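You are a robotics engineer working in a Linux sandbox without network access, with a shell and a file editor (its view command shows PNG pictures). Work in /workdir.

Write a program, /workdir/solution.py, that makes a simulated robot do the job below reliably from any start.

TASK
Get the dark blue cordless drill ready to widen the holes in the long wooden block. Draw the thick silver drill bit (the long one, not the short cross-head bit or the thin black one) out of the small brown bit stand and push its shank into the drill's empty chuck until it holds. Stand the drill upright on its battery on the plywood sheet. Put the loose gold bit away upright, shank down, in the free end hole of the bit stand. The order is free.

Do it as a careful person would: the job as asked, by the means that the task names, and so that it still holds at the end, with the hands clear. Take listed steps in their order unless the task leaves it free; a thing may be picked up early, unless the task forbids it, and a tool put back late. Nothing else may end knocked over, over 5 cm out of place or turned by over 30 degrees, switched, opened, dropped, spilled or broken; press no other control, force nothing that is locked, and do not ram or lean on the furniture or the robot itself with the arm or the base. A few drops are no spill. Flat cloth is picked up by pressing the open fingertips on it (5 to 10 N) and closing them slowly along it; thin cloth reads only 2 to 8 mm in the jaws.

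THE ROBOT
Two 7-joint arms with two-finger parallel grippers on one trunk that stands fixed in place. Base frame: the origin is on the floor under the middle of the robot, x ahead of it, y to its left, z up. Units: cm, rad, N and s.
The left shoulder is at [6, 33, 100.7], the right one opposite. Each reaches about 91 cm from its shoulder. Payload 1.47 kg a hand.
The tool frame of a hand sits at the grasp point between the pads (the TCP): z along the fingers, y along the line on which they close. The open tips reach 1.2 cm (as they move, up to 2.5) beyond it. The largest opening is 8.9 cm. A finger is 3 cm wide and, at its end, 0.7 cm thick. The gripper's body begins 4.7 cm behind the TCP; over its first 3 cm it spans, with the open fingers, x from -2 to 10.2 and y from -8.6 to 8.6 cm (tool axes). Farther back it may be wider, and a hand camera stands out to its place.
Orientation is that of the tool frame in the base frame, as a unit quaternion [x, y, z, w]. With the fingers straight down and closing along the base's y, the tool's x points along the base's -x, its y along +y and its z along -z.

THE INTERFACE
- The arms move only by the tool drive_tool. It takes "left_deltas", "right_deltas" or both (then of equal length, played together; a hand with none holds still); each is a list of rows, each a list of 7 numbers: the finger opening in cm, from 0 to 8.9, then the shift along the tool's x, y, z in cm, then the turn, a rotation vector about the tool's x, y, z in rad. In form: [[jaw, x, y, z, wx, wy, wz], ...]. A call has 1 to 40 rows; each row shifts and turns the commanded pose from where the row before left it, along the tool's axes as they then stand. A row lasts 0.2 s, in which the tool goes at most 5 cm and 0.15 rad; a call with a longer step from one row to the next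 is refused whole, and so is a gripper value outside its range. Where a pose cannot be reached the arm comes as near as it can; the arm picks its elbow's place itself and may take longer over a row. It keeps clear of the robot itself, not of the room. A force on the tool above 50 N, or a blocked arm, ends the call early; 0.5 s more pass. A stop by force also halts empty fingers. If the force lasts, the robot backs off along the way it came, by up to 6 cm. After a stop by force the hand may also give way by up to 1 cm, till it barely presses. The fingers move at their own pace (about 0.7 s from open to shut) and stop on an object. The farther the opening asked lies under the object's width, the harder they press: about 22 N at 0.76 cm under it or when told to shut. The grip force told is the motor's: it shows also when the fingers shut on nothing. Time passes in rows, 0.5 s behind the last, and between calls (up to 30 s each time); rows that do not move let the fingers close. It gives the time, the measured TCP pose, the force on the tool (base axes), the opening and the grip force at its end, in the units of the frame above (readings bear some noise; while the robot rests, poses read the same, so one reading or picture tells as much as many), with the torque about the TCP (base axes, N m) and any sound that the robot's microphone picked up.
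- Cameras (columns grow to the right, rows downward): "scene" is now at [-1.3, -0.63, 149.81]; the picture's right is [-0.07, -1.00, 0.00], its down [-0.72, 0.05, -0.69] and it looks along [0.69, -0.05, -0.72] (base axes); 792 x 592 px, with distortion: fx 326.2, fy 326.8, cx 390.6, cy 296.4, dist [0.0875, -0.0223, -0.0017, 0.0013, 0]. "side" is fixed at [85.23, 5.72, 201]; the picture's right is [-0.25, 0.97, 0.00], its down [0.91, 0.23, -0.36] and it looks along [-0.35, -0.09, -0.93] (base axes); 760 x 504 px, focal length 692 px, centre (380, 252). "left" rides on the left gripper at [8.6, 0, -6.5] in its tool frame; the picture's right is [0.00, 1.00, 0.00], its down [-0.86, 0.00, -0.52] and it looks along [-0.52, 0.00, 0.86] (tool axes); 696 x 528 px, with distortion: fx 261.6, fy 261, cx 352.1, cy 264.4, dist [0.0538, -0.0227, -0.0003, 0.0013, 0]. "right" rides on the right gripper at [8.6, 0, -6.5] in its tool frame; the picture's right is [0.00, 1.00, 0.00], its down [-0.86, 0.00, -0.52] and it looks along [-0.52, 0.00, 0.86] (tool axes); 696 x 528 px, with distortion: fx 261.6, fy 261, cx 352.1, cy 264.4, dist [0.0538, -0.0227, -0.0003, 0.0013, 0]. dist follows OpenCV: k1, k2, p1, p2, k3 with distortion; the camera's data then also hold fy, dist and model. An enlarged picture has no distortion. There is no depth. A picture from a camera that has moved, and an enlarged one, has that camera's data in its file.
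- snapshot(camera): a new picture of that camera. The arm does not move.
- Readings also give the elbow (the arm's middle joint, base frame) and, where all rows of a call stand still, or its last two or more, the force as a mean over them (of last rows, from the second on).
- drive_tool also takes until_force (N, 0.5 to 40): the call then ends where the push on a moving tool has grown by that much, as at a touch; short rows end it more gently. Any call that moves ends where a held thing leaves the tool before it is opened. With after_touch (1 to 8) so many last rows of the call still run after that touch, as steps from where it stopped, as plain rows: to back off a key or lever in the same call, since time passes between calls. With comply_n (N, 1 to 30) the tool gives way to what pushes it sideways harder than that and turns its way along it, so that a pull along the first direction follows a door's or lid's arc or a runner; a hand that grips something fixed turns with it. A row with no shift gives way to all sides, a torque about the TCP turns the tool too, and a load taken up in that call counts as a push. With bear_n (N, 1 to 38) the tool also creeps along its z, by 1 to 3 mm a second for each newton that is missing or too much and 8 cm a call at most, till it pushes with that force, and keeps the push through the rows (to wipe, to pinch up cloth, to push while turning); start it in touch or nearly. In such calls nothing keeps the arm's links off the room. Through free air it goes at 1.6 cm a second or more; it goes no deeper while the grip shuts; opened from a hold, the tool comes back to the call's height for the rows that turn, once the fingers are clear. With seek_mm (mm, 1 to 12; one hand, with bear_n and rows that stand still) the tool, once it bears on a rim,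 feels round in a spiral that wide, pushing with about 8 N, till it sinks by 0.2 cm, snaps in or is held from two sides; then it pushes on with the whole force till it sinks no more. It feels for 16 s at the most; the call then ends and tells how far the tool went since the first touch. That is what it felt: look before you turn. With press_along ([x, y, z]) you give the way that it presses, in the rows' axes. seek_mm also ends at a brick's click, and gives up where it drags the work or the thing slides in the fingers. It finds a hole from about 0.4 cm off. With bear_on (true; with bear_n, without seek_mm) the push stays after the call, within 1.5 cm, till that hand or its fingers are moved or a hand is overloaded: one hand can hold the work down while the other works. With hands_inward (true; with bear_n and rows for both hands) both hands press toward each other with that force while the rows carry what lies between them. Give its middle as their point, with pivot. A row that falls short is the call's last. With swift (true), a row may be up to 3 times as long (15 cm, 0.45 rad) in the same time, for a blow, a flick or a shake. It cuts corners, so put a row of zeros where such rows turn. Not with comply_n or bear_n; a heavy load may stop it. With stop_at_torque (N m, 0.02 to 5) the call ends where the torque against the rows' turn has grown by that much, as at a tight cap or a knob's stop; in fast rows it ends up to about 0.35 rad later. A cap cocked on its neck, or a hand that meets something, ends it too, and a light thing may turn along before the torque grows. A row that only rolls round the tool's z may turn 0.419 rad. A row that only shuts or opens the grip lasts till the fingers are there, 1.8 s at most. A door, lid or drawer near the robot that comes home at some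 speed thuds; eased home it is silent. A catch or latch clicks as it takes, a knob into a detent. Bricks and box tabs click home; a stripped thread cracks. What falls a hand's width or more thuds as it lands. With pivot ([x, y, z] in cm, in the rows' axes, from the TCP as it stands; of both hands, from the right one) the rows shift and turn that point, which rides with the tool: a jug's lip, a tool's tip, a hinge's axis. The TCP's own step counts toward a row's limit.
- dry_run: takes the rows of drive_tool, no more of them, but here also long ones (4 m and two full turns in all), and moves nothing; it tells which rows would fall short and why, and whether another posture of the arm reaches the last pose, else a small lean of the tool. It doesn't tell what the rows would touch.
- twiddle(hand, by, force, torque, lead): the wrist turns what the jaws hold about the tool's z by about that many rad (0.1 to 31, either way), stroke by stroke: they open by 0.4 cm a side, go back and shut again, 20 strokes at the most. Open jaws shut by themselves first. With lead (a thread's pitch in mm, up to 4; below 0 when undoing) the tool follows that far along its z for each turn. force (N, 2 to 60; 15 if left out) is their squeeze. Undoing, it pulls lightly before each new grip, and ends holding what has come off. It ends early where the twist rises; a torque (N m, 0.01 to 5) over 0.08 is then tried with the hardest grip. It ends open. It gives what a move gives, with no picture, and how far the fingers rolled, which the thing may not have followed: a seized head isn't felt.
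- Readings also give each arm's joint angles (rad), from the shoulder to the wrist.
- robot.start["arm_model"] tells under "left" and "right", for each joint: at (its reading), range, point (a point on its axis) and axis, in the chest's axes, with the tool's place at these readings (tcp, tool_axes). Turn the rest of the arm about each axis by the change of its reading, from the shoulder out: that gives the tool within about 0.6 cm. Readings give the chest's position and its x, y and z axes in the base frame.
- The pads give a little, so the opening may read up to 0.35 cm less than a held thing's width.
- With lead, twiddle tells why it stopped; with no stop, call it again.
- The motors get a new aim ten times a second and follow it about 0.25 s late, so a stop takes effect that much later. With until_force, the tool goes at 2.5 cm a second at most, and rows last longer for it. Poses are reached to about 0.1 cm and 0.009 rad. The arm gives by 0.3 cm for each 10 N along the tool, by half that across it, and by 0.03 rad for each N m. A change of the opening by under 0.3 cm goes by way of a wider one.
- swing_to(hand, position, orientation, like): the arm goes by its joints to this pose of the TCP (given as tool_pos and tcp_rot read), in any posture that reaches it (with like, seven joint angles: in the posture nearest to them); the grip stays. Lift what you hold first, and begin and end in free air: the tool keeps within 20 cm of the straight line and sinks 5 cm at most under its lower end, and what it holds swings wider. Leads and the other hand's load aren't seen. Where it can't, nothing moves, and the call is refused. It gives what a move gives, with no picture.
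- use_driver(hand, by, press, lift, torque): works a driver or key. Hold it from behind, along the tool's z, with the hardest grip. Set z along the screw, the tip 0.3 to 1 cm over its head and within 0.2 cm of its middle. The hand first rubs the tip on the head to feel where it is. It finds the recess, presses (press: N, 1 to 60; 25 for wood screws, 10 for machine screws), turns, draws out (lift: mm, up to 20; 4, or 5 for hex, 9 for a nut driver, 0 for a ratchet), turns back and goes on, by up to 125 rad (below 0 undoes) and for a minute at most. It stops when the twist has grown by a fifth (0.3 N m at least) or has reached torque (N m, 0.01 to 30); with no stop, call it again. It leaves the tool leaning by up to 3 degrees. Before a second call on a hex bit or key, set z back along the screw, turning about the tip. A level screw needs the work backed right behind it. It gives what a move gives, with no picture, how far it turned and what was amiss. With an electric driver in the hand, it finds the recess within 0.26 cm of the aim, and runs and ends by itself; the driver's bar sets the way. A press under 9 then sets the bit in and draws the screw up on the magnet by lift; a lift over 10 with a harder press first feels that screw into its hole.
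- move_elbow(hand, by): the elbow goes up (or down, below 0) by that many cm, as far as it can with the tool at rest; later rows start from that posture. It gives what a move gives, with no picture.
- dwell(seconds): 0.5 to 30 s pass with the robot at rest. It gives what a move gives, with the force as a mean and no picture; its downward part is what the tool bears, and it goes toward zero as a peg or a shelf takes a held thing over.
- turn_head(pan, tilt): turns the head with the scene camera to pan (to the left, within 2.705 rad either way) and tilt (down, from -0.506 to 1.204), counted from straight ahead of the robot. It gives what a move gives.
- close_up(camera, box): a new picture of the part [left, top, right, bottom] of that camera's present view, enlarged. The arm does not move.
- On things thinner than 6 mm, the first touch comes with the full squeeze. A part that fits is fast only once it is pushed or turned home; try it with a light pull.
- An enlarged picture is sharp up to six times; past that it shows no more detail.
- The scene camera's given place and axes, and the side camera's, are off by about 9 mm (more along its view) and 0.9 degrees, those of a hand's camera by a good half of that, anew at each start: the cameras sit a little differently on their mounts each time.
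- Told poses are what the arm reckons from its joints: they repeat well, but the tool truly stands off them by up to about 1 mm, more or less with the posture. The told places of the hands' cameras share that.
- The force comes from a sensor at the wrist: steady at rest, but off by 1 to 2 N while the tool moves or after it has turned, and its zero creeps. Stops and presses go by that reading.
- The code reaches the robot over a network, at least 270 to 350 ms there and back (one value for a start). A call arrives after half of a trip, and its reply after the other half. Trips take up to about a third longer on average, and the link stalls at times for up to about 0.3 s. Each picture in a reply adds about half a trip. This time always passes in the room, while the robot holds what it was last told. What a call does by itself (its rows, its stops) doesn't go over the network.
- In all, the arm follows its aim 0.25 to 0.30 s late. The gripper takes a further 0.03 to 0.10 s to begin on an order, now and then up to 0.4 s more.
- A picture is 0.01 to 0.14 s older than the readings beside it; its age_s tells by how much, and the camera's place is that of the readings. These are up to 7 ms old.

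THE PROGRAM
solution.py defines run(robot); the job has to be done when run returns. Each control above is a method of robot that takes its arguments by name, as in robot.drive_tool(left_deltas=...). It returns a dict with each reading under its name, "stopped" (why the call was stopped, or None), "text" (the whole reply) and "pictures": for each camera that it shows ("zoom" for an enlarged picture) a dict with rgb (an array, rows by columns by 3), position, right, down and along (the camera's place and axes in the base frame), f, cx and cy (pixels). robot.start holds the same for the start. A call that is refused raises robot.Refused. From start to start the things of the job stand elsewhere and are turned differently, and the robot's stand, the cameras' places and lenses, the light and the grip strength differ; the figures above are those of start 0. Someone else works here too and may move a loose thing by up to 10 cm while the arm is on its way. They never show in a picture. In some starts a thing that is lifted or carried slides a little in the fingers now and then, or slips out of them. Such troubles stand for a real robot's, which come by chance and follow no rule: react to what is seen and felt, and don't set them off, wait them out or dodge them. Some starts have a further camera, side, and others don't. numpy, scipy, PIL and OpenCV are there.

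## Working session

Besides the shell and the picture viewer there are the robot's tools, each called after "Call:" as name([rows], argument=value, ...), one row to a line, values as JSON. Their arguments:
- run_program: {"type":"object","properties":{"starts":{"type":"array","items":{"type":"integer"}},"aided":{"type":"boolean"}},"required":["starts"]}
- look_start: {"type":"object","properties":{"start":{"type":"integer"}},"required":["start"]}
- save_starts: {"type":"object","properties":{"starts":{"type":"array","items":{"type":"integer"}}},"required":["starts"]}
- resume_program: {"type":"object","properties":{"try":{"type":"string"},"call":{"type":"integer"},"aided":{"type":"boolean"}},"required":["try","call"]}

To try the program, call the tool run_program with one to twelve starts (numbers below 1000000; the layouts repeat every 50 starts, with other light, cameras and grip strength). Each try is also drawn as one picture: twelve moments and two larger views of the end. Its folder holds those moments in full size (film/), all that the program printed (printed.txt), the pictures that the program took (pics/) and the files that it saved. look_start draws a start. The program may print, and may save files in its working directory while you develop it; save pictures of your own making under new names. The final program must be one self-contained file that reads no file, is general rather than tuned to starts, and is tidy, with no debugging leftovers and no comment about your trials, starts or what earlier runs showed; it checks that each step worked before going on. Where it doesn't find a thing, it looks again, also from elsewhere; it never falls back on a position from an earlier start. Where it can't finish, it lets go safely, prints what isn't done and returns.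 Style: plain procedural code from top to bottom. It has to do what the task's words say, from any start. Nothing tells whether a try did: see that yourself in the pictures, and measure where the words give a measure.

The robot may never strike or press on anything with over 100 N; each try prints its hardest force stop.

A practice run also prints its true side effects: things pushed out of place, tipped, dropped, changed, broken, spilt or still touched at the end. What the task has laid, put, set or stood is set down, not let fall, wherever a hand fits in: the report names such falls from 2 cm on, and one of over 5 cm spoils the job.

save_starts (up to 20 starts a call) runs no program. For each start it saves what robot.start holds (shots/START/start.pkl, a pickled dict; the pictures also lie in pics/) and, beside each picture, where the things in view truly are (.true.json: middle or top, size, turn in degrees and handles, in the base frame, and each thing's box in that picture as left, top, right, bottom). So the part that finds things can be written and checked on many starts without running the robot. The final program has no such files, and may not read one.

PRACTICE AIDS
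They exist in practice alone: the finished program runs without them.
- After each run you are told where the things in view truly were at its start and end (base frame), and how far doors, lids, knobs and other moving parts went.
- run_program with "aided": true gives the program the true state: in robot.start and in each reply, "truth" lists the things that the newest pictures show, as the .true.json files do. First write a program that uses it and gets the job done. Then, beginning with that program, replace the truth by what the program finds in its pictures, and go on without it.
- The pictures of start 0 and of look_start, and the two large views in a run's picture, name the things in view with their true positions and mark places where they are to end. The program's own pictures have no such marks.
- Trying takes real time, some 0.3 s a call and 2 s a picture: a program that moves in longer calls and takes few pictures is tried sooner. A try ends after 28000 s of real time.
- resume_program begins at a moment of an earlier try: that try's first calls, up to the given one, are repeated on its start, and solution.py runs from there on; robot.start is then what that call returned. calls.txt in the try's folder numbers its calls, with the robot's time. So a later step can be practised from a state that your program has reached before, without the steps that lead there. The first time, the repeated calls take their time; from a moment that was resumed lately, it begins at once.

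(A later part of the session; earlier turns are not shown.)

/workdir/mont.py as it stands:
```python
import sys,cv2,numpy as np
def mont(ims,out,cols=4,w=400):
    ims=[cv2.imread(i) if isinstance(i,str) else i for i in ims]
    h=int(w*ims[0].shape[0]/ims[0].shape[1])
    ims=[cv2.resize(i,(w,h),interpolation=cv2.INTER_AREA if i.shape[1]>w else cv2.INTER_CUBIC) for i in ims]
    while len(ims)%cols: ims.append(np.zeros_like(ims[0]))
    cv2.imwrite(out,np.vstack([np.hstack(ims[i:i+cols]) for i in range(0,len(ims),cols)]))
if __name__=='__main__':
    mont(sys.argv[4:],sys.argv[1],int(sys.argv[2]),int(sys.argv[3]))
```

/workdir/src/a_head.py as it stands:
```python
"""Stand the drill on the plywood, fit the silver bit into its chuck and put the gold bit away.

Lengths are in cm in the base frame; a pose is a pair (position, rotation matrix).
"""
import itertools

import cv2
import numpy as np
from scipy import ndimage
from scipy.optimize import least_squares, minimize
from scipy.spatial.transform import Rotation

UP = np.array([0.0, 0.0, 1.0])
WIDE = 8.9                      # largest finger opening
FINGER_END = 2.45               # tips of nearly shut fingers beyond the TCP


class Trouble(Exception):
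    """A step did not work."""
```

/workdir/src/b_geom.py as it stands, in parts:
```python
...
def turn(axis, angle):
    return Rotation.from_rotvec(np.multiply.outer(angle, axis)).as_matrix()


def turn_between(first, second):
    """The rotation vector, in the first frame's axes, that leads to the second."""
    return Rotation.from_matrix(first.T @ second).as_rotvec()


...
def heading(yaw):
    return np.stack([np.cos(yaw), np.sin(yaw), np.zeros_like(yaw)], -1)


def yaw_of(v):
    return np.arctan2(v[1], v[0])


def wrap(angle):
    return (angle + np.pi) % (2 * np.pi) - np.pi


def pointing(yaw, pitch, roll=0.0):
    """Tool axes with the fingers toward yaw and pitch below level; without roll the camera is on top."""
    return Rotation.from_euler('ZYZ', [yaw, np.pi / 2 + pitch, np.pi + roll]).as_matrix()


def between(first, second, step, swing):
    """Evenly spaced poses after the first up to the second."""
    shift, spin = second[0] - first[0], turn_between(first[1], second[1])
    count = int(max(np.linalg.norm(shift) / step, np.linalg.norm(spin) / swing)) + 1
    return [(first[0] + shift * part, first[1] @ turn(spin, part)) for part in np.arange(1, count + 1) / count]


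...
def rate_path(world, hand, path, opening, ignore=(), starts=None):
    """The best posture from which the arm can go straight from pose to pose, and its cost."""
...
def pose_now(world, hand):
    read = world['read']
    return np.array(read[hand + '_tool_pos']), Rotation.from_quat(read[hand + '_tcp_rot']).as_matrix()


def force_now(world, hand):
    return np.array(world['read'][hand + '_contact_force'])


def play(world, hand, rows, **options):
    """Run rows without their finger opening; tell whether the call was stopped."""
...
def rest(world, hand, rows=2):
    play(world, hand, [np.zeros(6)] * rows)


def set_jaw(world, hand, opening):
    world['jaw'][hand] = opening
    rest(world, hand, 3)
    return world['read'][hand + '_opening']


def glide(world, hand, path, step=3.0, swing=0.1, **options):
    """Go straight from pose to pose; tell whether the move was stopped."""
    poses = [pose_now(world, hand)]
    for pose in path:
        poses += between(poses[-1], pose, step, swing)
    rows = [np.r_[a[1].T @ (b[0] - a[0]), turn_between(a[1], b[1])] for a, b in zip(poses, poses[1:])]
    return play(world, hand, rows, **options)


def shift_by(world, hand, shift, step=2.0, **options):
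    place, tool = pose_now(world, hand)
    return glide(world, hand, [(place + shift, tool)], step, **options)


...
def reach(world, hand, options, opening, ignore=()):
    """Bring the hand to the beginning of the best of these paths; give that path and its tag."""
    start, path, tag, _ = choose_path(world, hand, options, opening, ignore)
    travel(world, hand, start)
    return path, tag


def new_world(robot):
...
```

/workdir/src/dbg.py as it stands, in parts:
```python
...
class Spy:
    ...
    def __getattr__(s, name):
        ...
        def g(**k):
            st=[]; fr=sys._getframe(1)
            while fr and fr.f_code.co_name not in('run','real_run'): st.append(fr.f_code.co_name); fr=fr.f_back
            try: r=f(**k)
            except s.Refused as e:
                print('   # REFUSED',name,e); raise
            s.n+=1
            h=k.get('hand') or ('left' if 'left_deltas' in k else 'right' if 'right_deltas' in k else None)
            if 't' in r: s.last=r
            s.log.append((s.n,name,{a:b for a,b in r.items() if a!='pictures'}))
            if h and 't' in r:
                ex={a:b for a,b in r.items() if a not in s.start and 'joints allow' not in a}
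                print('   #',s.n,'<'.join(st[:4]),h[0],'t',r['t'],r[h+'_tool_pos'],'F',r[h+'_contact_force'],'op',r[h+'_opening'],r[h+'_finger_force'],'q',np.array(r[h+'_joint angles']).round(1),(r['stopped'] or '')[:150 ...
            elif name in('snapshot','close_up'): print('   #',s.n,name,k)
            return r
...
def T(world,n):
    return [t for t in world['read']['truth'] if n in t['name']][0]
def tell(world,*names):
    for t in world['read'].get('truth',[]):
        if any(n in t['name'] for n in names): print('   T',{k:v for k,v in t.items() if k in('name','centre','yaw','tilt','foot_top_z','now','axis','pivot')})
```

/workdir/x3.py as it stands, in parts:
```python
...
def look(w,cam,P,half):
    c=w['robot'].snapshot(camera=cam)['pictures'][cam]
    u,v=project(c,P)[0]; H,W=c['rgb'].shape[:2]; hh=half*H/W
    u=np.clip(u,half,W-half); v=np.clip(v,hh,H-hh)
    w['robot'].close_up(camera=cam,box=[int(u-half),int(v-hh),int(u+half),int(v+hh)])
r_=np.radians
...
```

View /workdir/v/a.jpg

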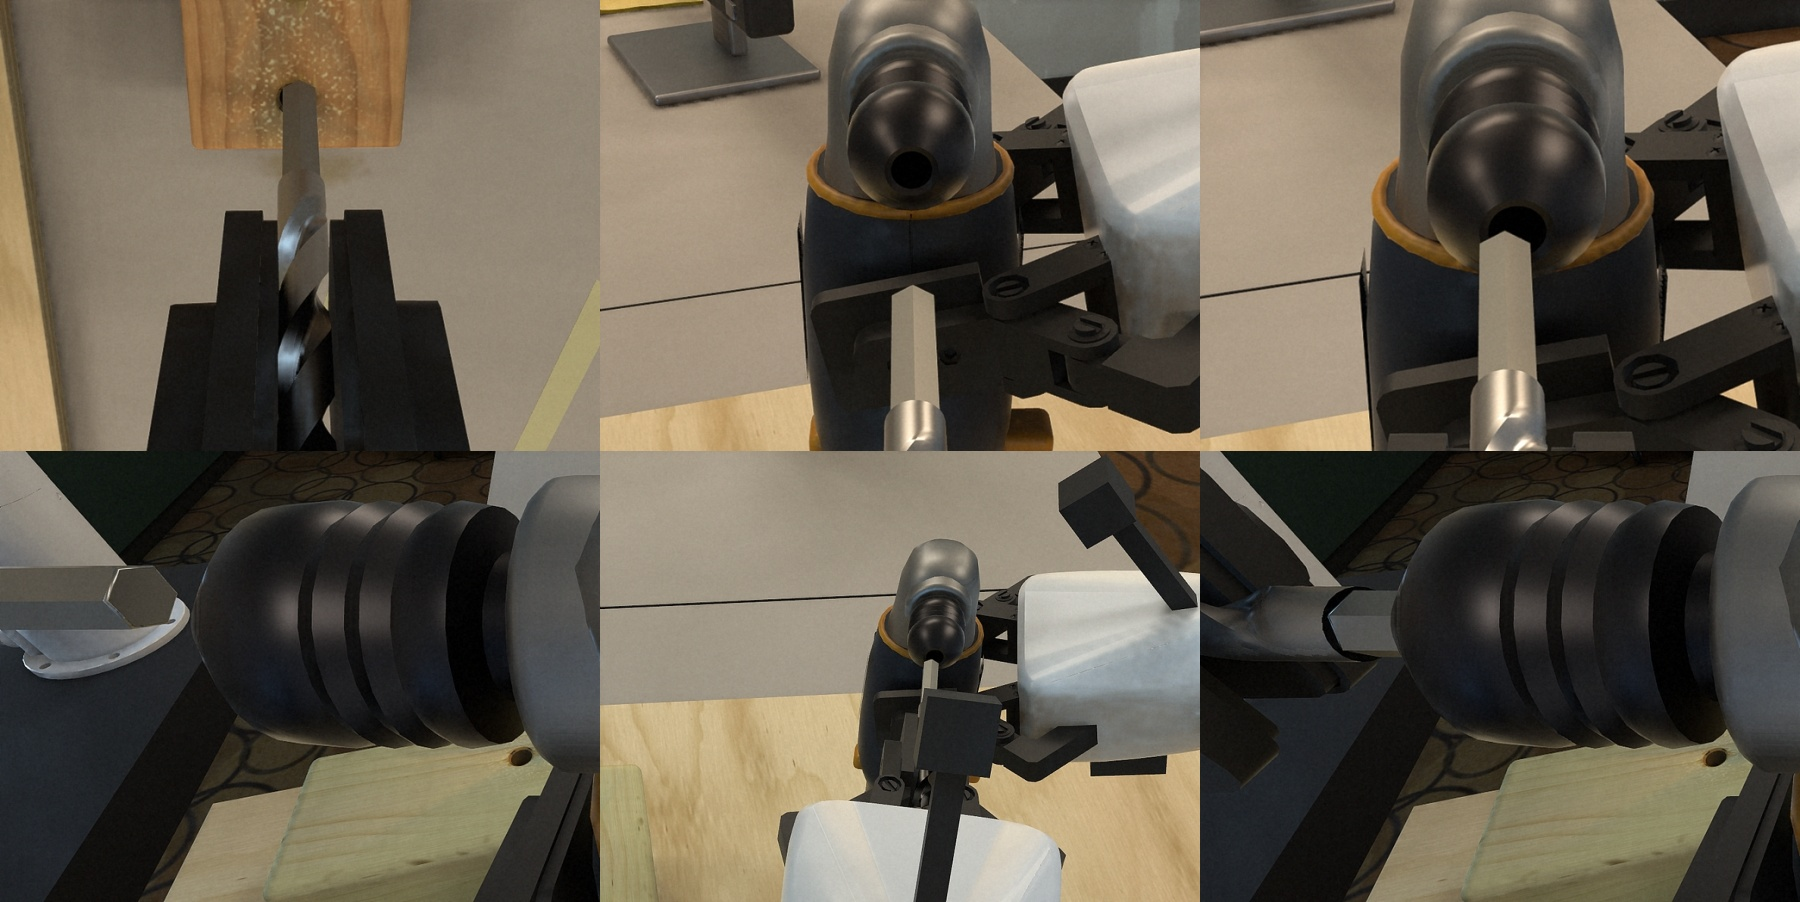

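```bash
cd /workdir && python3 - <<'E'
s=open('src/dbg.py').read()
s=s.replace("""ex={a:b for a,b in r.items() if a not in s.start and 'joints allow' not in a}""","""ex={a[-11:]:b for a,b in r.items() if a not in s.start and 'joints allow' not in a and 'stopped' not in a and ('mean' not in a or h in a)}""")
s=s.replace("(r['stopped'] or '')[:150]","(r['stopped'] or '').replace('the force on the tool changed by as much as was asked','TOUCH').split('; the comm')[0][8:]")
s=s.replace("{k:v for k,v in t.items() if k in('name','centre','yaw','tilt','foot_top_z','now','axis','pivot')}","*[v for k,v in t.items() if k in('name','centre','yaw','tilt','foot_top_z','now','axis')]")
open('src/dbg.py','w').write(s)
s=open('x3.py').read()
open('xl.py','w').write(s[:s.index('def run')])
E
cat > x4.py <<'E'
def run(robot):
    robot=Spy(robot); w=new_world(robot)
    w['boxes']={'block':(np.array([55.6,-4.2,85.1]),np.array([18,4.5]),0.),'drill':(np.array([65,33.5,108.1]),np.array([3.5,5]),0.),'stand':(np.array([44.8,31.4,85.5]),np.array([4,.5]),r_(-23))}
    reach(w,'right',[(0,[(np.array([42,-50,112.]),pointing(r_(60),r_(30)))],0)],WIDE)
    g=np.array([65.3,35.1,102.9]); e=np.array([58,-22,104.1]); op=[]
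    for a in (5,10):
        R=pointing(r_(a),r_(12)); R2=pointing(r_(a-100),r_(12))
        op.append((a*.01,[(g-10*R[:,2],R),(g,R),(g+13*UP,R),(e+12*UP,R2),(e,R2),(e-10*R2[:,2],R2)],a))
    p,a=reach(w,'left',op,WIDE,['drill'])
    glide(w,'left',[p[1]],2); set_jaw(w,'left',0); robot.snapshot(camera='left')
    glide(w,'left',[p[2]],1.5); tell(w,'cordless'); rest(w,'left',30); tell(w,'cordless')
    glide(w,'left',[p[3],(p[4][0]+2.5*UP,p[4][1])],2,0.06); rest(w,'left',8); tell(w,'cordless','chuck')
    look(w,'right',e-10*UP,200)
    shift_by(w,'left',-4*UP,0.2,until_force=6); tell(w,'cordless')
    play(w,'left',[np.zeros(6)]*15,bear_n=12,comply_n=1.5,press_along=(p[4][1].T@-UP).tolist()); tell(w,'cordless')
    rest(w,'left',3)
    set_jaw(w,'left',WIDE); tell(w,'cordless')
    glide(w,'left',[p[5]],2)
    w['boxes']['drill']=(e+5*UP,np.array([6,5]),0)
    set_jaw(w,'left',2.2)
    pit=r_(70); R=pointing(np.pi,pit,np.pi); d=np.array([1.,0,0]); end=np.array([50.0,20,75.33])
    corner=end+7.3*d; corner[2]=75; tcp=corner-R@[1.5,0,2.45]
    p,a=reach(w,'left',[(0,[(tcp+8*UP,R),(tcp,R)],0)],2.2)
    look(w,'left',end+4*d,110)
    glide(w,'left',[(tcp+1*UP,R)],2); shift_by(w,'left',-2*UP,0.08,until_force=3); print(tcp); rest(w,'left')
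    shift_by(w,'left',0.12*UP); set_jaw(w,'left',0); tell(w,'gold')
    P,R=pose_now(w,'left'); e_=R.T@(end-P); d_=R.T@d; print(e_,d_)
    look(w,'left',end+4*d,110)
    shift_by(w,'left',8*UP); tell(w,'gold')
    hole=np.array([51.2,28.6,78.4]); op=[]
    for y in range(-180,180,20):
        R=pointing(r_(y),np.pi/2-pit); t=hole-R@e_
        op.append((0,[(t+7*UP,R),(t-2.4*UP,R)],y)); print(y,rate_path(w,'left',op[-1][1],1.6))
    p,a=reach(w,'left',op,1.6); tell(w,'gold'); R=p[0][1]
    glide(w,'left',[(hole-R@e_+1*UP+[0.2,0.2,0],R)],2); tell(w,'gold')
    look(w,'left',hole+2*UP,110)
    y=R[:,1]*np.sign(R[1,1]); Rr=pointing(yaw_of(y),r_(10))
    reach(w,'right',[(0,[(hole-18*y+14*UP,Rr)],0)],WIDE)
    look(w,'right',hole+4*UP,80)
    shift_by(w,'left',-4*UP,0.1,until_force=3); tell(w,'gold','stand')
    play(w,'left',[np.zeros(6)]*5,bear_n=5,seek_mm=4,press_along=(R.T@-UP).tolist()); tell(w,'gold','stand')
    set_jaw(w,'left',1.8); tell(w,'gold','stand')
    shift_by(w,'left',6*UP); look(w,'right',hole+4*UP,80)
E
cat src/a_head.py src/b_geom.py src/dbg.py xl.py x4.py > solution.py
```

```text
(no output)
```

Call:
run_program(starts=[7], aided=true)

```text
start 7: the program crashed; ended at 73 s after 32 calls; force stops 0; side effects: drill tipped; picture: runs/007_start7/film.png
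truly, at the start (base frame, cm): drill chuck middle [65.0, 31.0, 106.2], turned to -0.0 degrees (shut 0.0, open 360.0); cordless angle drill middle [65.0, 33.1, 94.4], turned -90.0 degrees; plywood sheet top [62.0, -22.0, 76.2], turned 90.0 degrees; gold drill bit middle [54.8, 20.0, 75.3], turned 90.0 degrees; first bit stand hole top [51.2, 28.6, 76.0], turned -23.0 degrees; thick silver drill bit middle [44.8, 31.4, 80.7], turned -23.0 degrees; cross-head driver bit middle [41.6, 32.8, 79.5], turned -23.0 degrees
truly, at the end (base frame, cm): drill chuck middle [61.8, 20.5, 77.5], turned to -50.9 degrees (shut 0.0, open 360.0); cordless angle drill middle [49.8, 19.6, 77.2], turned -74.0 degrees; plywood sheet top [62.0, -22.0, 76.2], turned 90.0 degrees; gold drill bit middle [54.8, 19.7, 75.3], turned 88.0 degrees; first bit stand hole top [51.2, 29.2, 76.0], turned -21.0 degrees; drill direction switch middle [51.4, 20.4, 78.3], slid to -0.5 (shut -0.5, open 0.5); drill trigger middle [48.5, 18.9, 76.9], slid to -0.0 (shut 0.0, open 0.7); thin black drill bit middle [47.7, 30.9, 80.8], turned -22.0 degrees; thick silver drill bit middle [44.6, 31.8, 80.7], turned -21.0 degrees; bit stand middle [46.3, 31.1, 76.7], turned 69.0 degrees; cross-head driver bit middle [41.3, 33.0, 79.5], turned -21.0 degrees; bar clamp middle [42.4, 5.5, 68.1], turned 152.0 degrees; wooden block middle [55.7, -4.2, 80.6], turned 90.0 degrees; masking tape strip middle [80.2, 15.9, 75.0], turned 170.0 degrees; masking tape strip middle [81.2, 25.7, 75.0], turned 172.0 degrees; two amp-hour battery pack middle [34.6, 15.9, 75.5], turned -74.0 degrees
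truly, parts that move: drill chuck turns from 0 (shut) to 360 (open) degrees: -0 at the start, -50.9 to 4.2 on the way, -50.9 at the end; drill direction switch slides from -5 (shut) to 5 (open) mm: 5 at the start, -5 to 5 on the way, -5 at the end; drill trigger slides from 0 (shut) to 7 (open) mm: -0 at the start, -0 to -0 on the way, -0 at the end; sliding clamp jaw slides from 0 (shut) to 135 (open) mm: 41.7 at the start, 41.6 to 41.7 on the way, 41.7 at the end; clamp release button slides from 0 (shut) to 5 (open) mm: -0 at the start, -0 to -0 on the way, -0 at the end; escape key slides from 0 (shut) to 4 (open) mm: -0 at the start, -0 to -0 on the way, -0 at the end; zoom key slides from 0 (shut) to 2 (open) mm: -0 at the start, -0 to -0 on the way, -0 at the end; accent key slides from 0 (shut) to 4 (open) mm: -0 at the start, -0 to -0 on the way, -0 at the end
drill bit [54.8, 19.9, 75.3] 88.0 90 [74.8, 75.8]
[-5.13 -0.42  8.13] [ 0.94  0.01 -0.34]
   # 29 snapshot {'camera': 'left'}
   # 30 close_up {'camera': 'left', 'box': [235, 208, 455, 375]}
   # 31 play<glide<shift_by l t 70.3 [57.04, 19.54, 88.58] F [-10.4, -1.5, -12.8] op 5.25 28.0 q [0.1 0.6 0.1 1.5 0.  1.4 0.2]  
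   T gold drill bit [54.8, 19.9, 75.3] 88.0 90 [74.8, 75.8]
-180 (None, inf)
-160 (None, inf)
-140 (None, inf)
-120 (array([-0.57,  0.82,  0.29,  1.3 ,  0.59,  1.98, -2.39]), np.float64(0.35026846309669973))
-100 (array([-0.78,  0.56,  0.37,  1.76,  0.75,  1.68, -2.39]), np.float64(0.37816740250408426))
-80 (array([-1.2 ,  0.34,  0.71,  2.17,  0.93,  1.38, -2.39]), np.float64(2.0419631911248004))
-60 (array([-0.99,  0.57,  0.37,  2.19, -1.95, -1.14,  0.49]), np.float64(109.64361093459799))
-40 (array([-1.41,  0.42,  0.73,  2.68, -1.5 , -0.93,  0.13]), np.float64(125.73510600633422))
-20 (array([ 0.87, -0.8 , -1.11,  2.81,  2.83,  0.28,  2.64]), np.float64(124.5943136420895))
0 (array([ 0.64, -0.6 , -0.58,  2.95, -2.72,  0.61,  2.54]), np.float64(227.9837566860532))
20 (array([ 1.22,  0.26, -0.42,  2.83,  1.18, -1.1 , -0.03]), np.float64(3.622733189190617))
40 (array([ 1.36,  0.51, -0.51,  2.37,  1.81, -1.02, -0.38]), np.float64(0.6899703936773817))
60 (array([ 1.24,  0.2 , -0.52,  2.29, -1.13,  1.35,  2.44]), np.float64(0.6616655564849578))
80 (array([ 1.05,  0.46, -0.4 ,  1.91, -0.85,  1.56,  2.39]), np.float64(0.31733521006562415))
100 (array([ 0.8 ,  0.71, -0.26,  1.48, -0.68,  1.86,  2.39]), np.float64(0.257623630772001))
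120 (array([ 0.6 ,  1.03, -0.21,  0.91, -0.56,  2.21,  2.39]), np.float64(0.8037194506257972))
140 (None, inf)
160 (None, inf)
   # 32 travel<reach l t 73.2 [58.92, 20.02, 92.41] F [0.0, -1.8, -1.1] op 0.0 22.2 q [ 0.3  0.3  0.   1.7 -0.2  1.1  0.9] (left hand): the held thing left the tool 
Traceback (most recent call last):
  File "solution.py", line 388, in run
    p,a=reach(w,'left',op,1.6); tell(w,'gold'); R=p[0][1]
        ~~~~~^^^^^^^^^^^^^^^^^
  File "solution.py", line 299, in reach
    travel(world, hand, start)
    ~~~~~~^^^^^^^^^^^^^^^^^^^^
  File "solution.py", line 292, in travel
    raise Trouble(f'the {hand} arm was stopped on its way')
<run_path>.Trouble: the left arm was stopped on its way
```

```bash
cd /workdir && cut -c1-220 runs/007_start7/printed.txt | head -20; python3 mont.py v/a.jpg 3 500 runs/007_start7/pics/00[5-9]_left.png runs/007_start7/film/0[1-5]*.png
```

```text
   # 1 travel<reach r t 3.0 [41.94, -50.05, 112.01] F [0.6, -0.1, -0.2] op 8.9 0.0 q [-1.  -0.1  0.   2.   0.9  1.8 -2.1]  
   # 2 travel<reach l t 6.8 [38.88, 20.51, 103.54] F [3.0, 4.5, -0.8] op 8.9 0.1 q [-0.1 -0.7 -0.1  2.7  1.1  1.2 -1.7]  
   # 3 travel<reach l t 9.5 [55.54, 34.25, 104.97] F [4.5, 5.4, -1.2] op 8.9 0.0 q [-1.3 -1.3  1.3  2.6  2.6  0.7 -1.5]  
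   # 4 play<glide l t 11.6 [65.36, 35.12, 102.86] F [4.4, 5.9, -1.4] op 8.9 0.2 q [-1.6 -1.3  1.5  2.3  2.7  0.7 -1.5]  
   # 5 play<rest<set_jaw l t 13.4 [65.29, 35.16, 102.89] F [5.2, 8.0, -1.0] op 5.47 27.6 q [-1.6 -1.3  1.5  2.3  2.7  0.7 -1.5]  {'_mean force': [4.73, 7.16, -1.08]}
   # 6 snapshot {'camera': 'left'}
   # 7 play<glide l t 17.5 [65.31, 34.98, 115.88] F [4.2, 6.0, -16.2] op 5.47 27.9 q [-1.6 -1.1  1.2  2.2  2.2  0.6 -1.3]  
   T cordless angle drill [65.3, 33.0, 107.3] -90.0 3 [93.3, 121.3]
   # 8 play<rest l t 24.3 [65.32, 34.99, 115.89] F [4.3, 5.9, -16.3] op 5.47 27.8 q [-1.6 -1.1  1.2  2.2  2.2  0.6 -1.3]  {'_mean force': [4.25, 5.97, -16.53]}
   T cordless angle drill [65.3, 33.0, 107.3] -90.0 3 [93.3, 121.3]
   # 9 play<glide l t 33.0 [57.81, -22.01, 106.41] F [2.0, 1.6, -15.3] op 5.31 23.5 q [-1.9 -1.   1.9  1.4  2.3  1.6 -1.7]  
   # 10 play<rest l t 35.5 [57.73, -21.96, 106.42] F [1.9, 1.5, -15.3] op 5.31 23.4 q [-1.8 -1.   1.9  1.4  2.3  1.6 -1.7]  {'_mean force': [1.99, 1.58, -15.47]}
   T drill chuck [53.6, -21.9, 109.3] [-1.0, 0.04, 0.01] 4.1
   T cordless angle drill [55.5, -21.6, 97.4] 178.0 2 [83.5, 111.3]
   # 11 snapshot {'camera': 'right'}
   # 12 close_up {'camera': 'right', 'box': [150, 13, 550, 316]}
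   # 13 play<glide<shift_by l t 40.0 [57.73, -21.96, 104.79] F [-0.7, 0.5, -9.7] op 5.31 23.5 q [-1.8 -1.1  1.9  1.4  2.4  1.6 -1.8] in row 12 (left hand): TOUCH 
   T cordless angle drill [55.5, -21.6, 95.8] 178.0 2 [81.9, 109.7]
   # 14 play l t 43.9 [57.65, -21.89, 104.76] F [-0.9, 1.4, -4.7] op 5.31 23.6 q [-1.8 -1.1  1.9  1.4  2.4  1.6 -1.8]  {'_mean force': [-1.3, 1.23, -3.49]}
   T cordless angle drill [55.5, -21.6, 95.7] 178.0 2 [81.9, 109.6]
```

View /workdir/v/a.jpg

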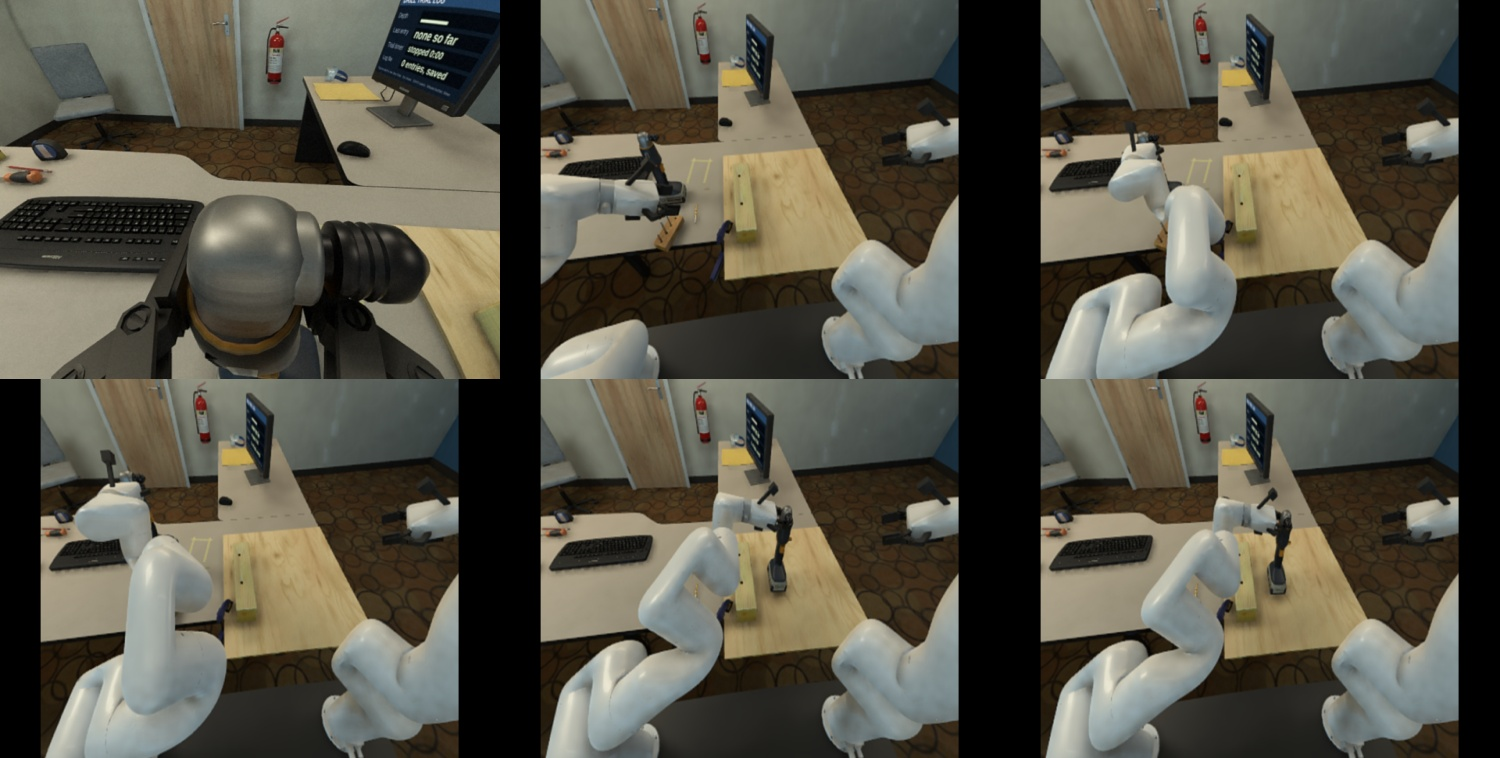

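```bash
cd /workdir && cut -c1-200 runs/007_start7/printed.txt | sed -n 21,34p; python3 mont.py v/a.jpg 3 500 $(ls runs/007_start7/pics/*zoom.png | head -1) runs/007_start7/film/0[6-7]*.png
```

```text
   # 15 play<rest l t 45.4 [57.65, -21.89, 104.76] F [-0.9, 1.2, -5.1] op 5.31 23.5 q [-1.8 -1.1  1.9  1.4  2.4  1.6 -1.8]  {'_mean force': [-0.85, 1.31, -4.86]}
   # 16 play<rest<set_jaw l t 47.7 [57.68, -21.91, 104.49] F [0.2, 0.0, -11.4] op 8.83 0.0 q [-1.8 -1.1  1.9  1.4  2.4  1.6 -1.8]  {'_mean force': [0.44, 0.51, -9.12]}
   T cordless angle drill [54.0, -20.8, 95.6] -178.0 0 [81.8, 109.3]
   # 17 play<glide l t 49.6 [58.85, -12.31, 105.91] F [0.1, -0.7, -15.0] op 8.83 0.0 q [-1.9 -1.   1.8  1.6  2.3  1.8 -1.9]  
   # 18 play<rest<set_jaw l t 51.7 [58.92, -12.32, 105.9] F [0.2, 0.1, -9.3] op 5.41 28.2 q [-1.9 -1.   1.8  1.6  2.3  1.8 -1.8]  {'_mean force': [0.23, -0.17, -11.68]}
   # 19 travel<reach l t 55.3 [55.46, 15.88, 97.37] F [-3.1, -0.3, -4.7] op 5.5 28.0 q [-0.9  0.   1.   2.2  1.   0.9 -0.4]  
   # 20 travel<reach l t 56.7 [54.62, 14.51, 93.86] F [-8.8, -0.8, -9.7] op 5.47 27.9 q [-0.5  0.2  0.7  2.1  0.8  0.9 -0.2]  
   # 21 travel<reach l t 58.6 [56.56, 19.96, 85.86] F [-3.0, 7.4, -9.3] op 5.38 28.0 q [0.1 0.6 0.1 1.6 0.  1.4 0.2]  
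   # 22 snapshot {'camera': 'left'}
   # 23 close_up {'camera': 'left', 'box': [241, 145, 461, 312]}
   # 24 play<glide l t 61.4 [57.36, 19.74, 81.05] F [-4.9, 6.6, 27.0] op 5.38 27.9 q [0.1 0.7 0.1 1.6 0.  1.3 0.2]  {'heard': 'click, click'}
   # 25 play<glide<shift_by l t 63.5 [57.6, 19.69, 81.18] F [-2.2, -0.4, -0.8] op 5.38 27.8 q [0.1 0.7 0.1 1.5 0.  1.3 0.2] in row 6 (left hand): TOUCH 
[56.73 20.   77.82]
   # 26 play<rest l t 64.8 [57.6, 19.68, 81.18] F [-2.2, -0.4, -1.0] op 5.38 28.5 q [0.1 0.7 0.1 1.5 0.  1.3 0.2]  {'_mean force': [-2.2, -0.41, -0.97]}
```

View /workdir/v/a.jpg

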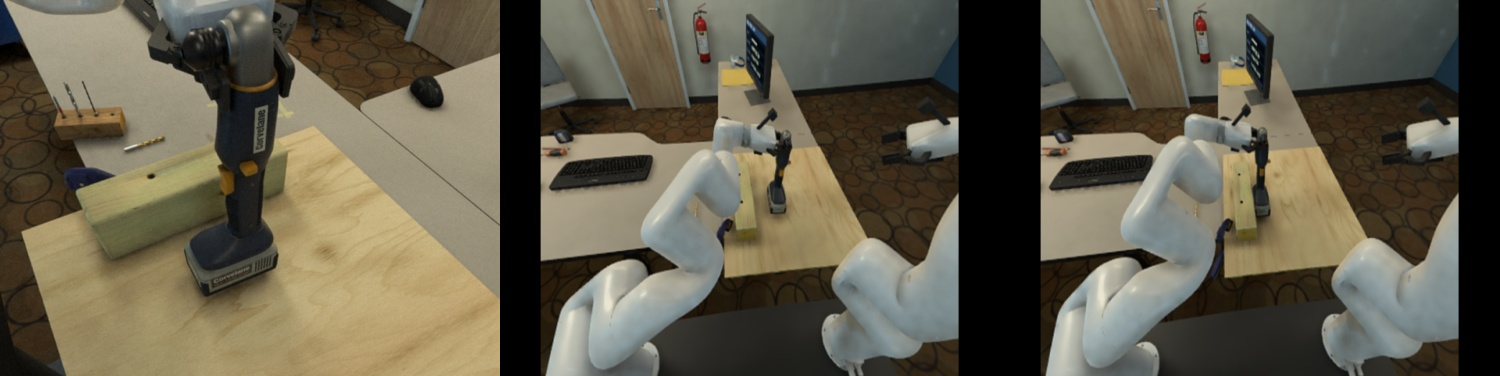

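```bash
cd /workdir && cat > x5.py <<'E'
def rel(w,tag):
    t=T(w,'cordless'); P,R=pose_now(w,'left'); c=T(w,'chuck')
    print('REL',tag,R.T@(np.array(c['pivot'])-P),'dz',round(t['centre'][2]-P[2],2),'yaw',round(np.degrees(wrap(r_(t['yaw'])-yaw_of(R[:,2])))),'tilt',t['tilt'],'op',w['read']['left_opening'],w['read']['left_finger_force'],force_now(w,'left'))
def run(robot):
    robot=Spy(robot); w=new_world(robot)
    o=np.array(T(w,'cordless')['centre'])-[65,33.1,94.4]
    w['boxes']={'block':(np.array([55.6,-4.2,85.1])+o,np.array([18,4.5]),0.),'drill':(np.array([65,33.5,108.1])+o,np.array([3.5,5]),0.)}
    reach(w,'right',[(0,[(np.array([42,-50,112.]),pointing(r_(60),r_(30)))],0)],WIDE)
    for a,z in ((0,99.3),(0,102.3),(-90,99.8)):
        g=np.array([65,35.1,z])+o
        R=pointing(r_(a),r_(12))
        p,_=reach(w,'left',[(0,[(g-10*R[:,2],R),(g,R),(g+5*UP,R)],a)],WIDE,['drill'])
        glide(w,'left',[p[1]],2); set_jaw(w,'left',0); rel(w,(a,z))
        for i in range(3):
            shift_by(w,'left',-0.35*UP,0.1); rel(w,'down')
        set_jaw(w,'left',WIDE); glide(w,'left',[p[1]],2); set_jaw(w,'left',0); rel(w,'regrip')
        shift_by(w,'left',4*UP,1); rel(w,'lift')
        for ax in np.eye(3):
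            P=pose_now(w,'left')[0]
            glide(w,'left',[(P+4*ax,R),(P,R)]*2,2.01); rel(w,ax)
        shift_by(w,'left',-5*UP,0.2,until_force=6); rel(w,'touch')
        shift_by(w,'left',-0.6*UP,0.1); rel(w,'lower')
        set_jaw(w,'left',6.8);  shift_by(w,'left',-0.6*UP,0.3); set_jaw(w,'left',WIDE); rel(w,'open')
        shift_by(w,'left',-10*heading(r_(a)))
        t=T(w,'chuck'); o=np.array(t['pivot'])-2.4*np.array(t['axis'])-[65,35.1,106.2]
E
cat src/a_head.py src/b_geom.py src/dbg.py xl.py x5.py > solution.py; cat >> solution.py <<'E'
_run=run
def run(robot):
    import contextlib
    with open('log.txt','w') as f, contextlib.redirect_stdout(f): _run(robot)
E
```

```text
(no output)
```

Call:
run_program(starts=[0], aided=true)

```text
start 0: the program ran to its end; ended at 140 s after 63 calls; force stops 0; side effects: none; picture: runs/008_start0/film.png
truly, at the start (base frame, cm): drill chuck middle [65.0, 31.0, 106.2], turned to -0.0 degrees (shut 0.0, open 360.0); cordless angle drill middle [65.0, 33.1, 94.4], turned -90.0 degrees; plywood sheet top [62.0, -22.0, 76.2], turned 90.0 degrees; gold drill bit middle [54.8, 20.0, 75.3], turned 90.0 degrees; first bit stand hole top [53.2, 14.0, 76.0], turned -177.0 degrees
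truly, at the end (base frame, cm): drill chuck middle [64.6, 32.5, 106.2], turned to -3.1 degrees (shut 0.0, open 360.0); cordless angle drill middle [64.8, 34.5, 94.4], turned -96.0 degrees; plywood sheet top [62.0, -22.0, 76.2], turned 90.0 degrees; gold drill bit middle [54.8, 20.0, 75.3], turned 90.0 degrees; first bit stand hole top [53.2, 14.0, 76.0], turned -177.0 degrees; drill direction switch middle [65.4, 35.3, 96.2], slid to 0.5 (shut -0.5, open 0.5); drill trigger middle [64.8, 34.1, 92.9], slid to -0.0 (shut 0.0, open 0.7); two amp-hour battery pack middle [64.8, 34.3, 78.6], turned -96.0 degrees; f-one key middle [81.6, 56.5, 77.3], slid to -0.0 (shut 0.0, open 0.4); accent key middle [84.5, 52.8, 77.2], slid to -0.0 (shut 0.0, open 0.4); f-two key middle [81.5, 58.4, 77.3], slid to -0.0 (shut 0.0, open 0.4); one key middle [84.4, 54.7, 77.2], slid to -0.0 (shut 0.0, open 0.4); two key middle [84.3, 56.6, 77.2], slid to -0.0 (shut 0.0, open 0.4); tab key middle [86.3, 53.3, 77.1], slid to -0.0 (shut 0.0, open 0.4); three key middle [84.2, 58.5, 77.2], slid to -0.0 (shut 0.0, open 0.4); f-four key middle [81.3, 62.2, 77.3], slid to -0.0 (shut 0.0, open 0.4)
truly, parts that move: drill chuck turns from 0 (shut) to 360 (open) degrees: -0 at the start, -7 to -0 on the way, -3.1 at the end; drill direction switch slides from -5 (shut) to 5 (open) mm: 5 at the start, 5 to 5 on the way, 5 at the end; drill trigger slides from 0 (shut) to 7 (open) mm: -0 at the start, -0 to -0 on the way, -0 at the end; f-one key slides from 0 (shut) to 4 (open) mm: -0 at the start, -0 to -0 on the way, -0 at the end; f-two key slides from 0 (shut) to 4 (open) mm: -0 at the start, -0 to -0 on the way, -0 at the end; f-three key slides from 0 (shut) to 4 (open) mm: -0 at the start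, -0 to -0 on the way, -0 at the end; f-four key slides from 0 (shut) to 4 (open) mm: -0 at the start, -0 to -0 on the way, -0 at the end; f-five key slides from 0 (shut) to 4 (open) mm: -0 at the start, -0 to -0 on the way, -0 at the end
```

```bash
cd /workdir && grep REL runs/008*/log.txt
```

```text
REL (0, 99.3) [ 6.77  2.16 -1.38] dz -4.9 yaw -90 tilt 0 op 6.13 22.1 [-0.5 -3.5 -0.3]
REL down [ 6.78  2.17 -1.36] dz -4.89 yaw -90 tilt 0 op 6.13 21.8 [-1.5 -4.1  3.8]
REL down [ 6.79  2.18 -1.31] dz -4.89 yaw -90 tilt 0 op 6.13 21.5 [-3.7 -4.   9. ]
REL down [ 6.82  2.18 -1.18] dz -4.89 yaw -90 tilt 0 op 6.13 21.5 [-4.7 -3.4 14. ]
REL regrip [ 7.75  2.19 -1.68] dz -3.86 yaw -90 tilt 0 op 6.33 21.8 [-0.6 -4.5 -0.2]
REL lift [ 7.64  2.37 -1.72] dz -4.05 yaw -89 tilt 1 op 6.27 21.3 [  0.1  -1.  -15.9]
REL [1. 0. 0.] [ 6.94  2.84 -0.04] dz -4.8 yaw -89 tilt 10 op 6.13 18.2 [ -0.6  -0.7 -13.4]
REL [0. 1. 0.] [ 5.27  2.89 -1.14] dz -6.32 yaw -88 tilt 5 op 5.85 21.5 [  0.   -1.  -15.5]
REL [0. 0. 1.] [ 5.21  2.92 -1.05] dz -6.38 yaw -88 tilt 5 op 5.85 21.2 [  0.1  -1.1 -15.4]
REL touch [ 5.23  2.94 -1.09] dz -6.34 yaw -88 tilt 5 op 5.85 21.6 [-0.8  1.3 -9.9]
REL lower [ 5.28  2.87 -1.04] dz -6.39 yaw -88 tilt 4 op 5.85 21.4 [-2.5  2.  -2.2]
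REL open [ 6.31  1.63 -1.53] dz -5.31 yaw -87 tilt 0 op 8.88 0.0 [ 0.  -0.1  0.2]
REL (0, 102.3) [ 3.89  2.46 -0.73] dz -7.84 yaw -88 tilt 0 op 5.57 22.3 [ 0.3 -0.1  0.1]
REL down [ 3.89  2.46 -0.72] dz -7.84 yaw -88 tilt 0 op 5.57 22.1 [-0.8  0.7  4.3]
REL down [ 3.92  2.47 -0.57] dz -7.84 yaw -88 tilt 0 op 5.57 22.2 [-2.1  0.   8.9]
REL down [ 3.94  2.45 -0.56] dz -7.83 yaw -88 tilt 0 op 5.57 22.0 [-3.6 -0.3 14.1]
REL regrip [ 4.82  2.39 -0.97] dz -6.89 yaw -88 tilt 0 op 5.71 21.7 [-0.2  0.7  0.2]
REL lift [ 4.5   2.58 -1.01] dz -7.2 yaw -88 tilt 3 op 5.68 21.7 [  0.2   0.  -15.6]
REL [1. 0. 0.] [ 3.6   2.86 -0.14] dz -8.13 yaw -89 tilt 9 op 5.52 17.7 [ -1.1  -0.3 -15.6]
REL [0. 1. 0.] [ 2.71  2.9  -0.33] dz -8.98 yaw -89 tilt 6 op 5.35 18.9 [  0.   -0.1 -15.4]
REL [0. 0. 1.] [ 2.81  2.85 -0.45] dz -8.96 yaw -89 tilt 6 op 5.35 18.5 [  0.   -0.4 -15.2]
REL touch [ 2.79  2.9  -0.43] dz -8.98 yaw -89 tilt 6 op 5.35 19.2 [-0.9  0.9 -8.9]
REL lower [ 2.8   2.91 -0.43] dz -8.97 yaw -89 tilt 6 op 5.35 18.1 [-2.2  2.3 -1.8]
REL open [ 3.6   3.55 -0.97] dz -8.1 yaw -87 tilt 0 op 8.88 0.0 [ 0.2 -0.3  0. ]
REL (-90, 99.8) [ 6.8  -0.05  1.01] dz -5.37 yaw 3 tilt 0 op 5.52 21.9 [1.3 0.2 0.2]
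REL down [ 6.82 -0.08  1.09] dz -5.37 yaw 3 tilt 0 op 5.52 21.8 [1.2 2.  4.8]
REL down [ 6.81 -0.1   1.  ] dz -5.36 yaw 3 tilt 0 op 5.52 21.9 [ 0.5  0.2 11.3]
REL down [ 6.83 -0.1   1.1 ] dz -5.35 yaw 3 tilt 0 op 5.52 21.8 [-4.2  3.1 19.6]
REL regrip [ 7.83 -0.05  0.88] dz -4.32 yaw 3 tilt 0 op 5.57 21.9 [3.2 0.2 0. ]
REL lift [7.62 0.18 1.96] dz -4.54 yaw 2 tilt 8 op 5.52 21.8 [  0.2   0.3 -15.4]
REL [1. 0. 0.] [7.58 0.06 1.79] dz -4.66 yaw 2 tilt 6 op 5.52 21.1 [  0.1   0.1 -15.3]
REL [0. 1. 0.] [7.28 0.58 1.72] dz -5.05 yaw -7 tilt 3 op 5.32 17.8 [ -0.5  -1.  -14. ]
REL [0. 0. 1.] [7.09 0.68 2.16] dz -5.21 yaw -6 tilt 6 op 5.32 17.4 [  0.    0.2 -15. ]
REL touch [7.1  0.63 2.15] dz -5.19 yaw -6 tilt 6 op 5.32 17.7 [  0.2   0.6 -12.3]
REL lower [7.11 0.6  2.09] dz -5.15 yaw -6 tilt 6 op 5.32 17.4 [1.2 3.  0. ]
REL open [ 5.95 -0.37 -0.33] dz -5.92 yaw -7 tilt 0 op 8.88 0.0 [0.3 0.9 1.9]
```

```bash
cd /workdir && python3 - <<'E'
s=open('src/b_geom.py').read()
s=s.replace('''def between(first, second, step, swing):
    """Evenly spaced poses after the first up to the second."""
    shift, spin = second[0] - first[0], turn_between(first[1], second[1])
    count = int(max(np.linalg.norm(shift) / step, np.linalg.norm(spin) / swing)) + 1
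    return [(first[0] + shift * part, first[1] @ turn(spin, part)) for part in np.arange(1, count + 1) / count]
''','''def between(first, second, step, swing, eased=False):
    """Poses after the first up to the second, evenly spaced or with a gentle start and stop."""
    shift, spin = second[0] - first[0], turn_between(first[1], second[1])
    count = int(max(np.linalg.norm(shift) / step, np.linalg.norm(spin) / swing)) + 1
    parts = np.linspace(0, 1, count + 1)
    if eased:
        parts = (1 - np.cos(np.linspace(0, np.pi, min(count + 10, 40) + 1))) / 2
    return [(first[0] + shift * part, first[1] @ turn(spin, part)) for part in parts[1:]]
''')
s=s.replace("def glide(world, hand, path, step=3.0, swing=0.1, **options):","def glide(world, hand, path, step=3.0, swing=0.1, eased=False, **options):").replace("between(poses[-1], pose, step, swing)","between(poses[-1], pose, step, swing, eased)")
open('src/b_geom.py','w').write(s)
s=open('x4.py').read()
a=s.index("    glide(w,'left',[p[2]],1.5)"); b=s.index("    w['boxes']['drill']=(e+5")
s=s[:a]+'''    rel(w,'grip')
    glide(w,'left',[p[2]],2,eased=True); rel(w,'lift')
    glide(w,'left',[p[3]],1,eased=True); rel(w,'carry')
    glide(w,'left',[(p[4][0]+2.5*UP,p[4][1]@turn(UP,r_(-3)))],2,eased=True); rel(w,'low')
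    shift_by(w,'left',-4*UP,0.2,until_force=6); rel(w,'touch')
    shift_by(w,'left',-0.8*UP-0.6*p[4][1][:,1],0.15); rel(w,'lower')
    set_jaw(w,'left',6.6); rel(w,'ajar'); shift_by(w,'left',-1.2*UP,0.4); set_jaw(w,'left',WIDE); rel(w,'open')
    shift_by(w,'left',-10*heading(yaw_of(p[4][1][:,2])));tell(w,'cordless','chuck')
'''+s[b:]
s=s.replace('102.9]','102.5]').replace('104.1]','103.7]')
x=open('x5.py').read()
open('x4.py','w').write(x[:x.index('def run')]+s)
E
cat > src/wrap.py <<'E'

real_run=run
def run(robot):
    import contextlib, traceback
    with open('log.txt','w',buffering=1) as f, contextlib.redirect_stdout(f):
        try: real_run(robot)
        except Exception: traceback.print_exc(file=f); print('CRASH',file=sys.stderr)
E
cat src/a_head.py src/b_geom.py src/dbg.py xl.py x4.py src/wrap.py > solution.py
```

```text
(no output)
```

Call:
run_program(starts=[7], aided=true)

```text
start 7: the program ran to its end; ended at 72 s after 31 calls; force stops 0; side effects: drill tipped; drill on the floor; pack on the floor; drill was dropped, not set down; picture: runs/009_start7/film.png
truly, at the start (base frame, cm): drill chuck middle [65.0, 31.0, 106.2], turned to -0.0 degrees (shut 0.0, open 360.0); cordless angle drill middle [65.0, 33.1, 94.4], turned -90.0 degrees; plywood sheet top [62.0, -22.0, 76.2], turned 90.0 degrees; gold drill bit middle [54.8, 20.0, 75.3], turned 90.0 degrees; first bit stand hole top [51.2, 28.6, 76.0], turned -23.0 degrees; thick silver drill bit middle [44.8, 31.4, 80.7], turned -23.0 degrees; cross-head driver bit middle [41.6, 32.8, 79.5], turned -23.0 degrees
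truly, at the end (base frame, cm): drill chuck middle [28.4, 19.4, 74.2], turned to -86.2 degrees (shut 0.0, open 360.0); cordless angle drill middle [35.0, 15.5, 64.9], turned -12.0 degrees; plywood sheet top [62.0, -22.0, 76.2], turned 90.0 degrees; gold drill bit middle [54.7, 20.1, 75.3], turned 90.0 degrees; first bit stand hole top [51.2, 28.6, 76.0], turned -23.0 degrees; thin black drill bit middle [48.0, 30.0, 80.7], turned -23.0 degrees; thick silver drill bit middle [44.8, 31.4, 80.7], turned -23.0 degrees; bit stand middle [46.4, 30.7, 76.7], turned 67.0 degrees; cross-head driver bit middle [41.6, 32.8, 79.5], turned -23.0 degrees; bar clamp middle [42.2, 5.3, 68.1], turned 154.0 degrees; wooden block middle [55.5, -3.5, 80.6], turned 88.0 degrees; masking tape strip middle [80.2, 15.9, 75.0], turned 170.0 degrees; masking tape strip middle [81.2, 25.7, 75.0], turned 172.0 degrees; sliding clamp jaw middle [39.5, 6.6, 67.6], slid to 4.17 (shut 0.0, open 13.5); drill trigger middle [36.3, 14.9, 64.3], slid to -0.0 (shut 0.0, open 0.7); drill direction switch middle [33.1, 15.8, 65.6], slid to -0.5 (shut -0.5, open 0.5)
truly, parts that move: drill chuck turns from 0 (shut) to 360 (open) degrees: -0 at the start, -87.2 to 4.8 on the way, -86.2 at the end; drill direction switch slides from -5 (shut) to 5 (open) mm: 5 at the start, -5 to 5 on the way, -5 at the end; drill trigger slides from 0 (shut) to 7 (open) mm: -0 at the start, -0 to -0 on the way, -0 at the end; sliding clamp jaw slides from 0 (shut) to 135 (open) mm: 41.7 at the start, 41.6 to 41.7 on the way, 41.7 at the end; clamp release button slides from 0 (shut) to 5 (open) mm: -0 at the start, -0 to -0 on the way, -0 at the end; escape key slides from 0 (shut) to 4 (open) mm: -0 at the start, -0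 to -0 on the way, -0 at the end; zoom key slides from 0 (shut) to 2 (open) mm: -0 at the start, -0 to -0 on the way, -0 at the end; accent key slides from 0 (shut) to 4 (open) mm: -0 at the start, -0 to -0 on the way, -0 at the end
CRASH
```

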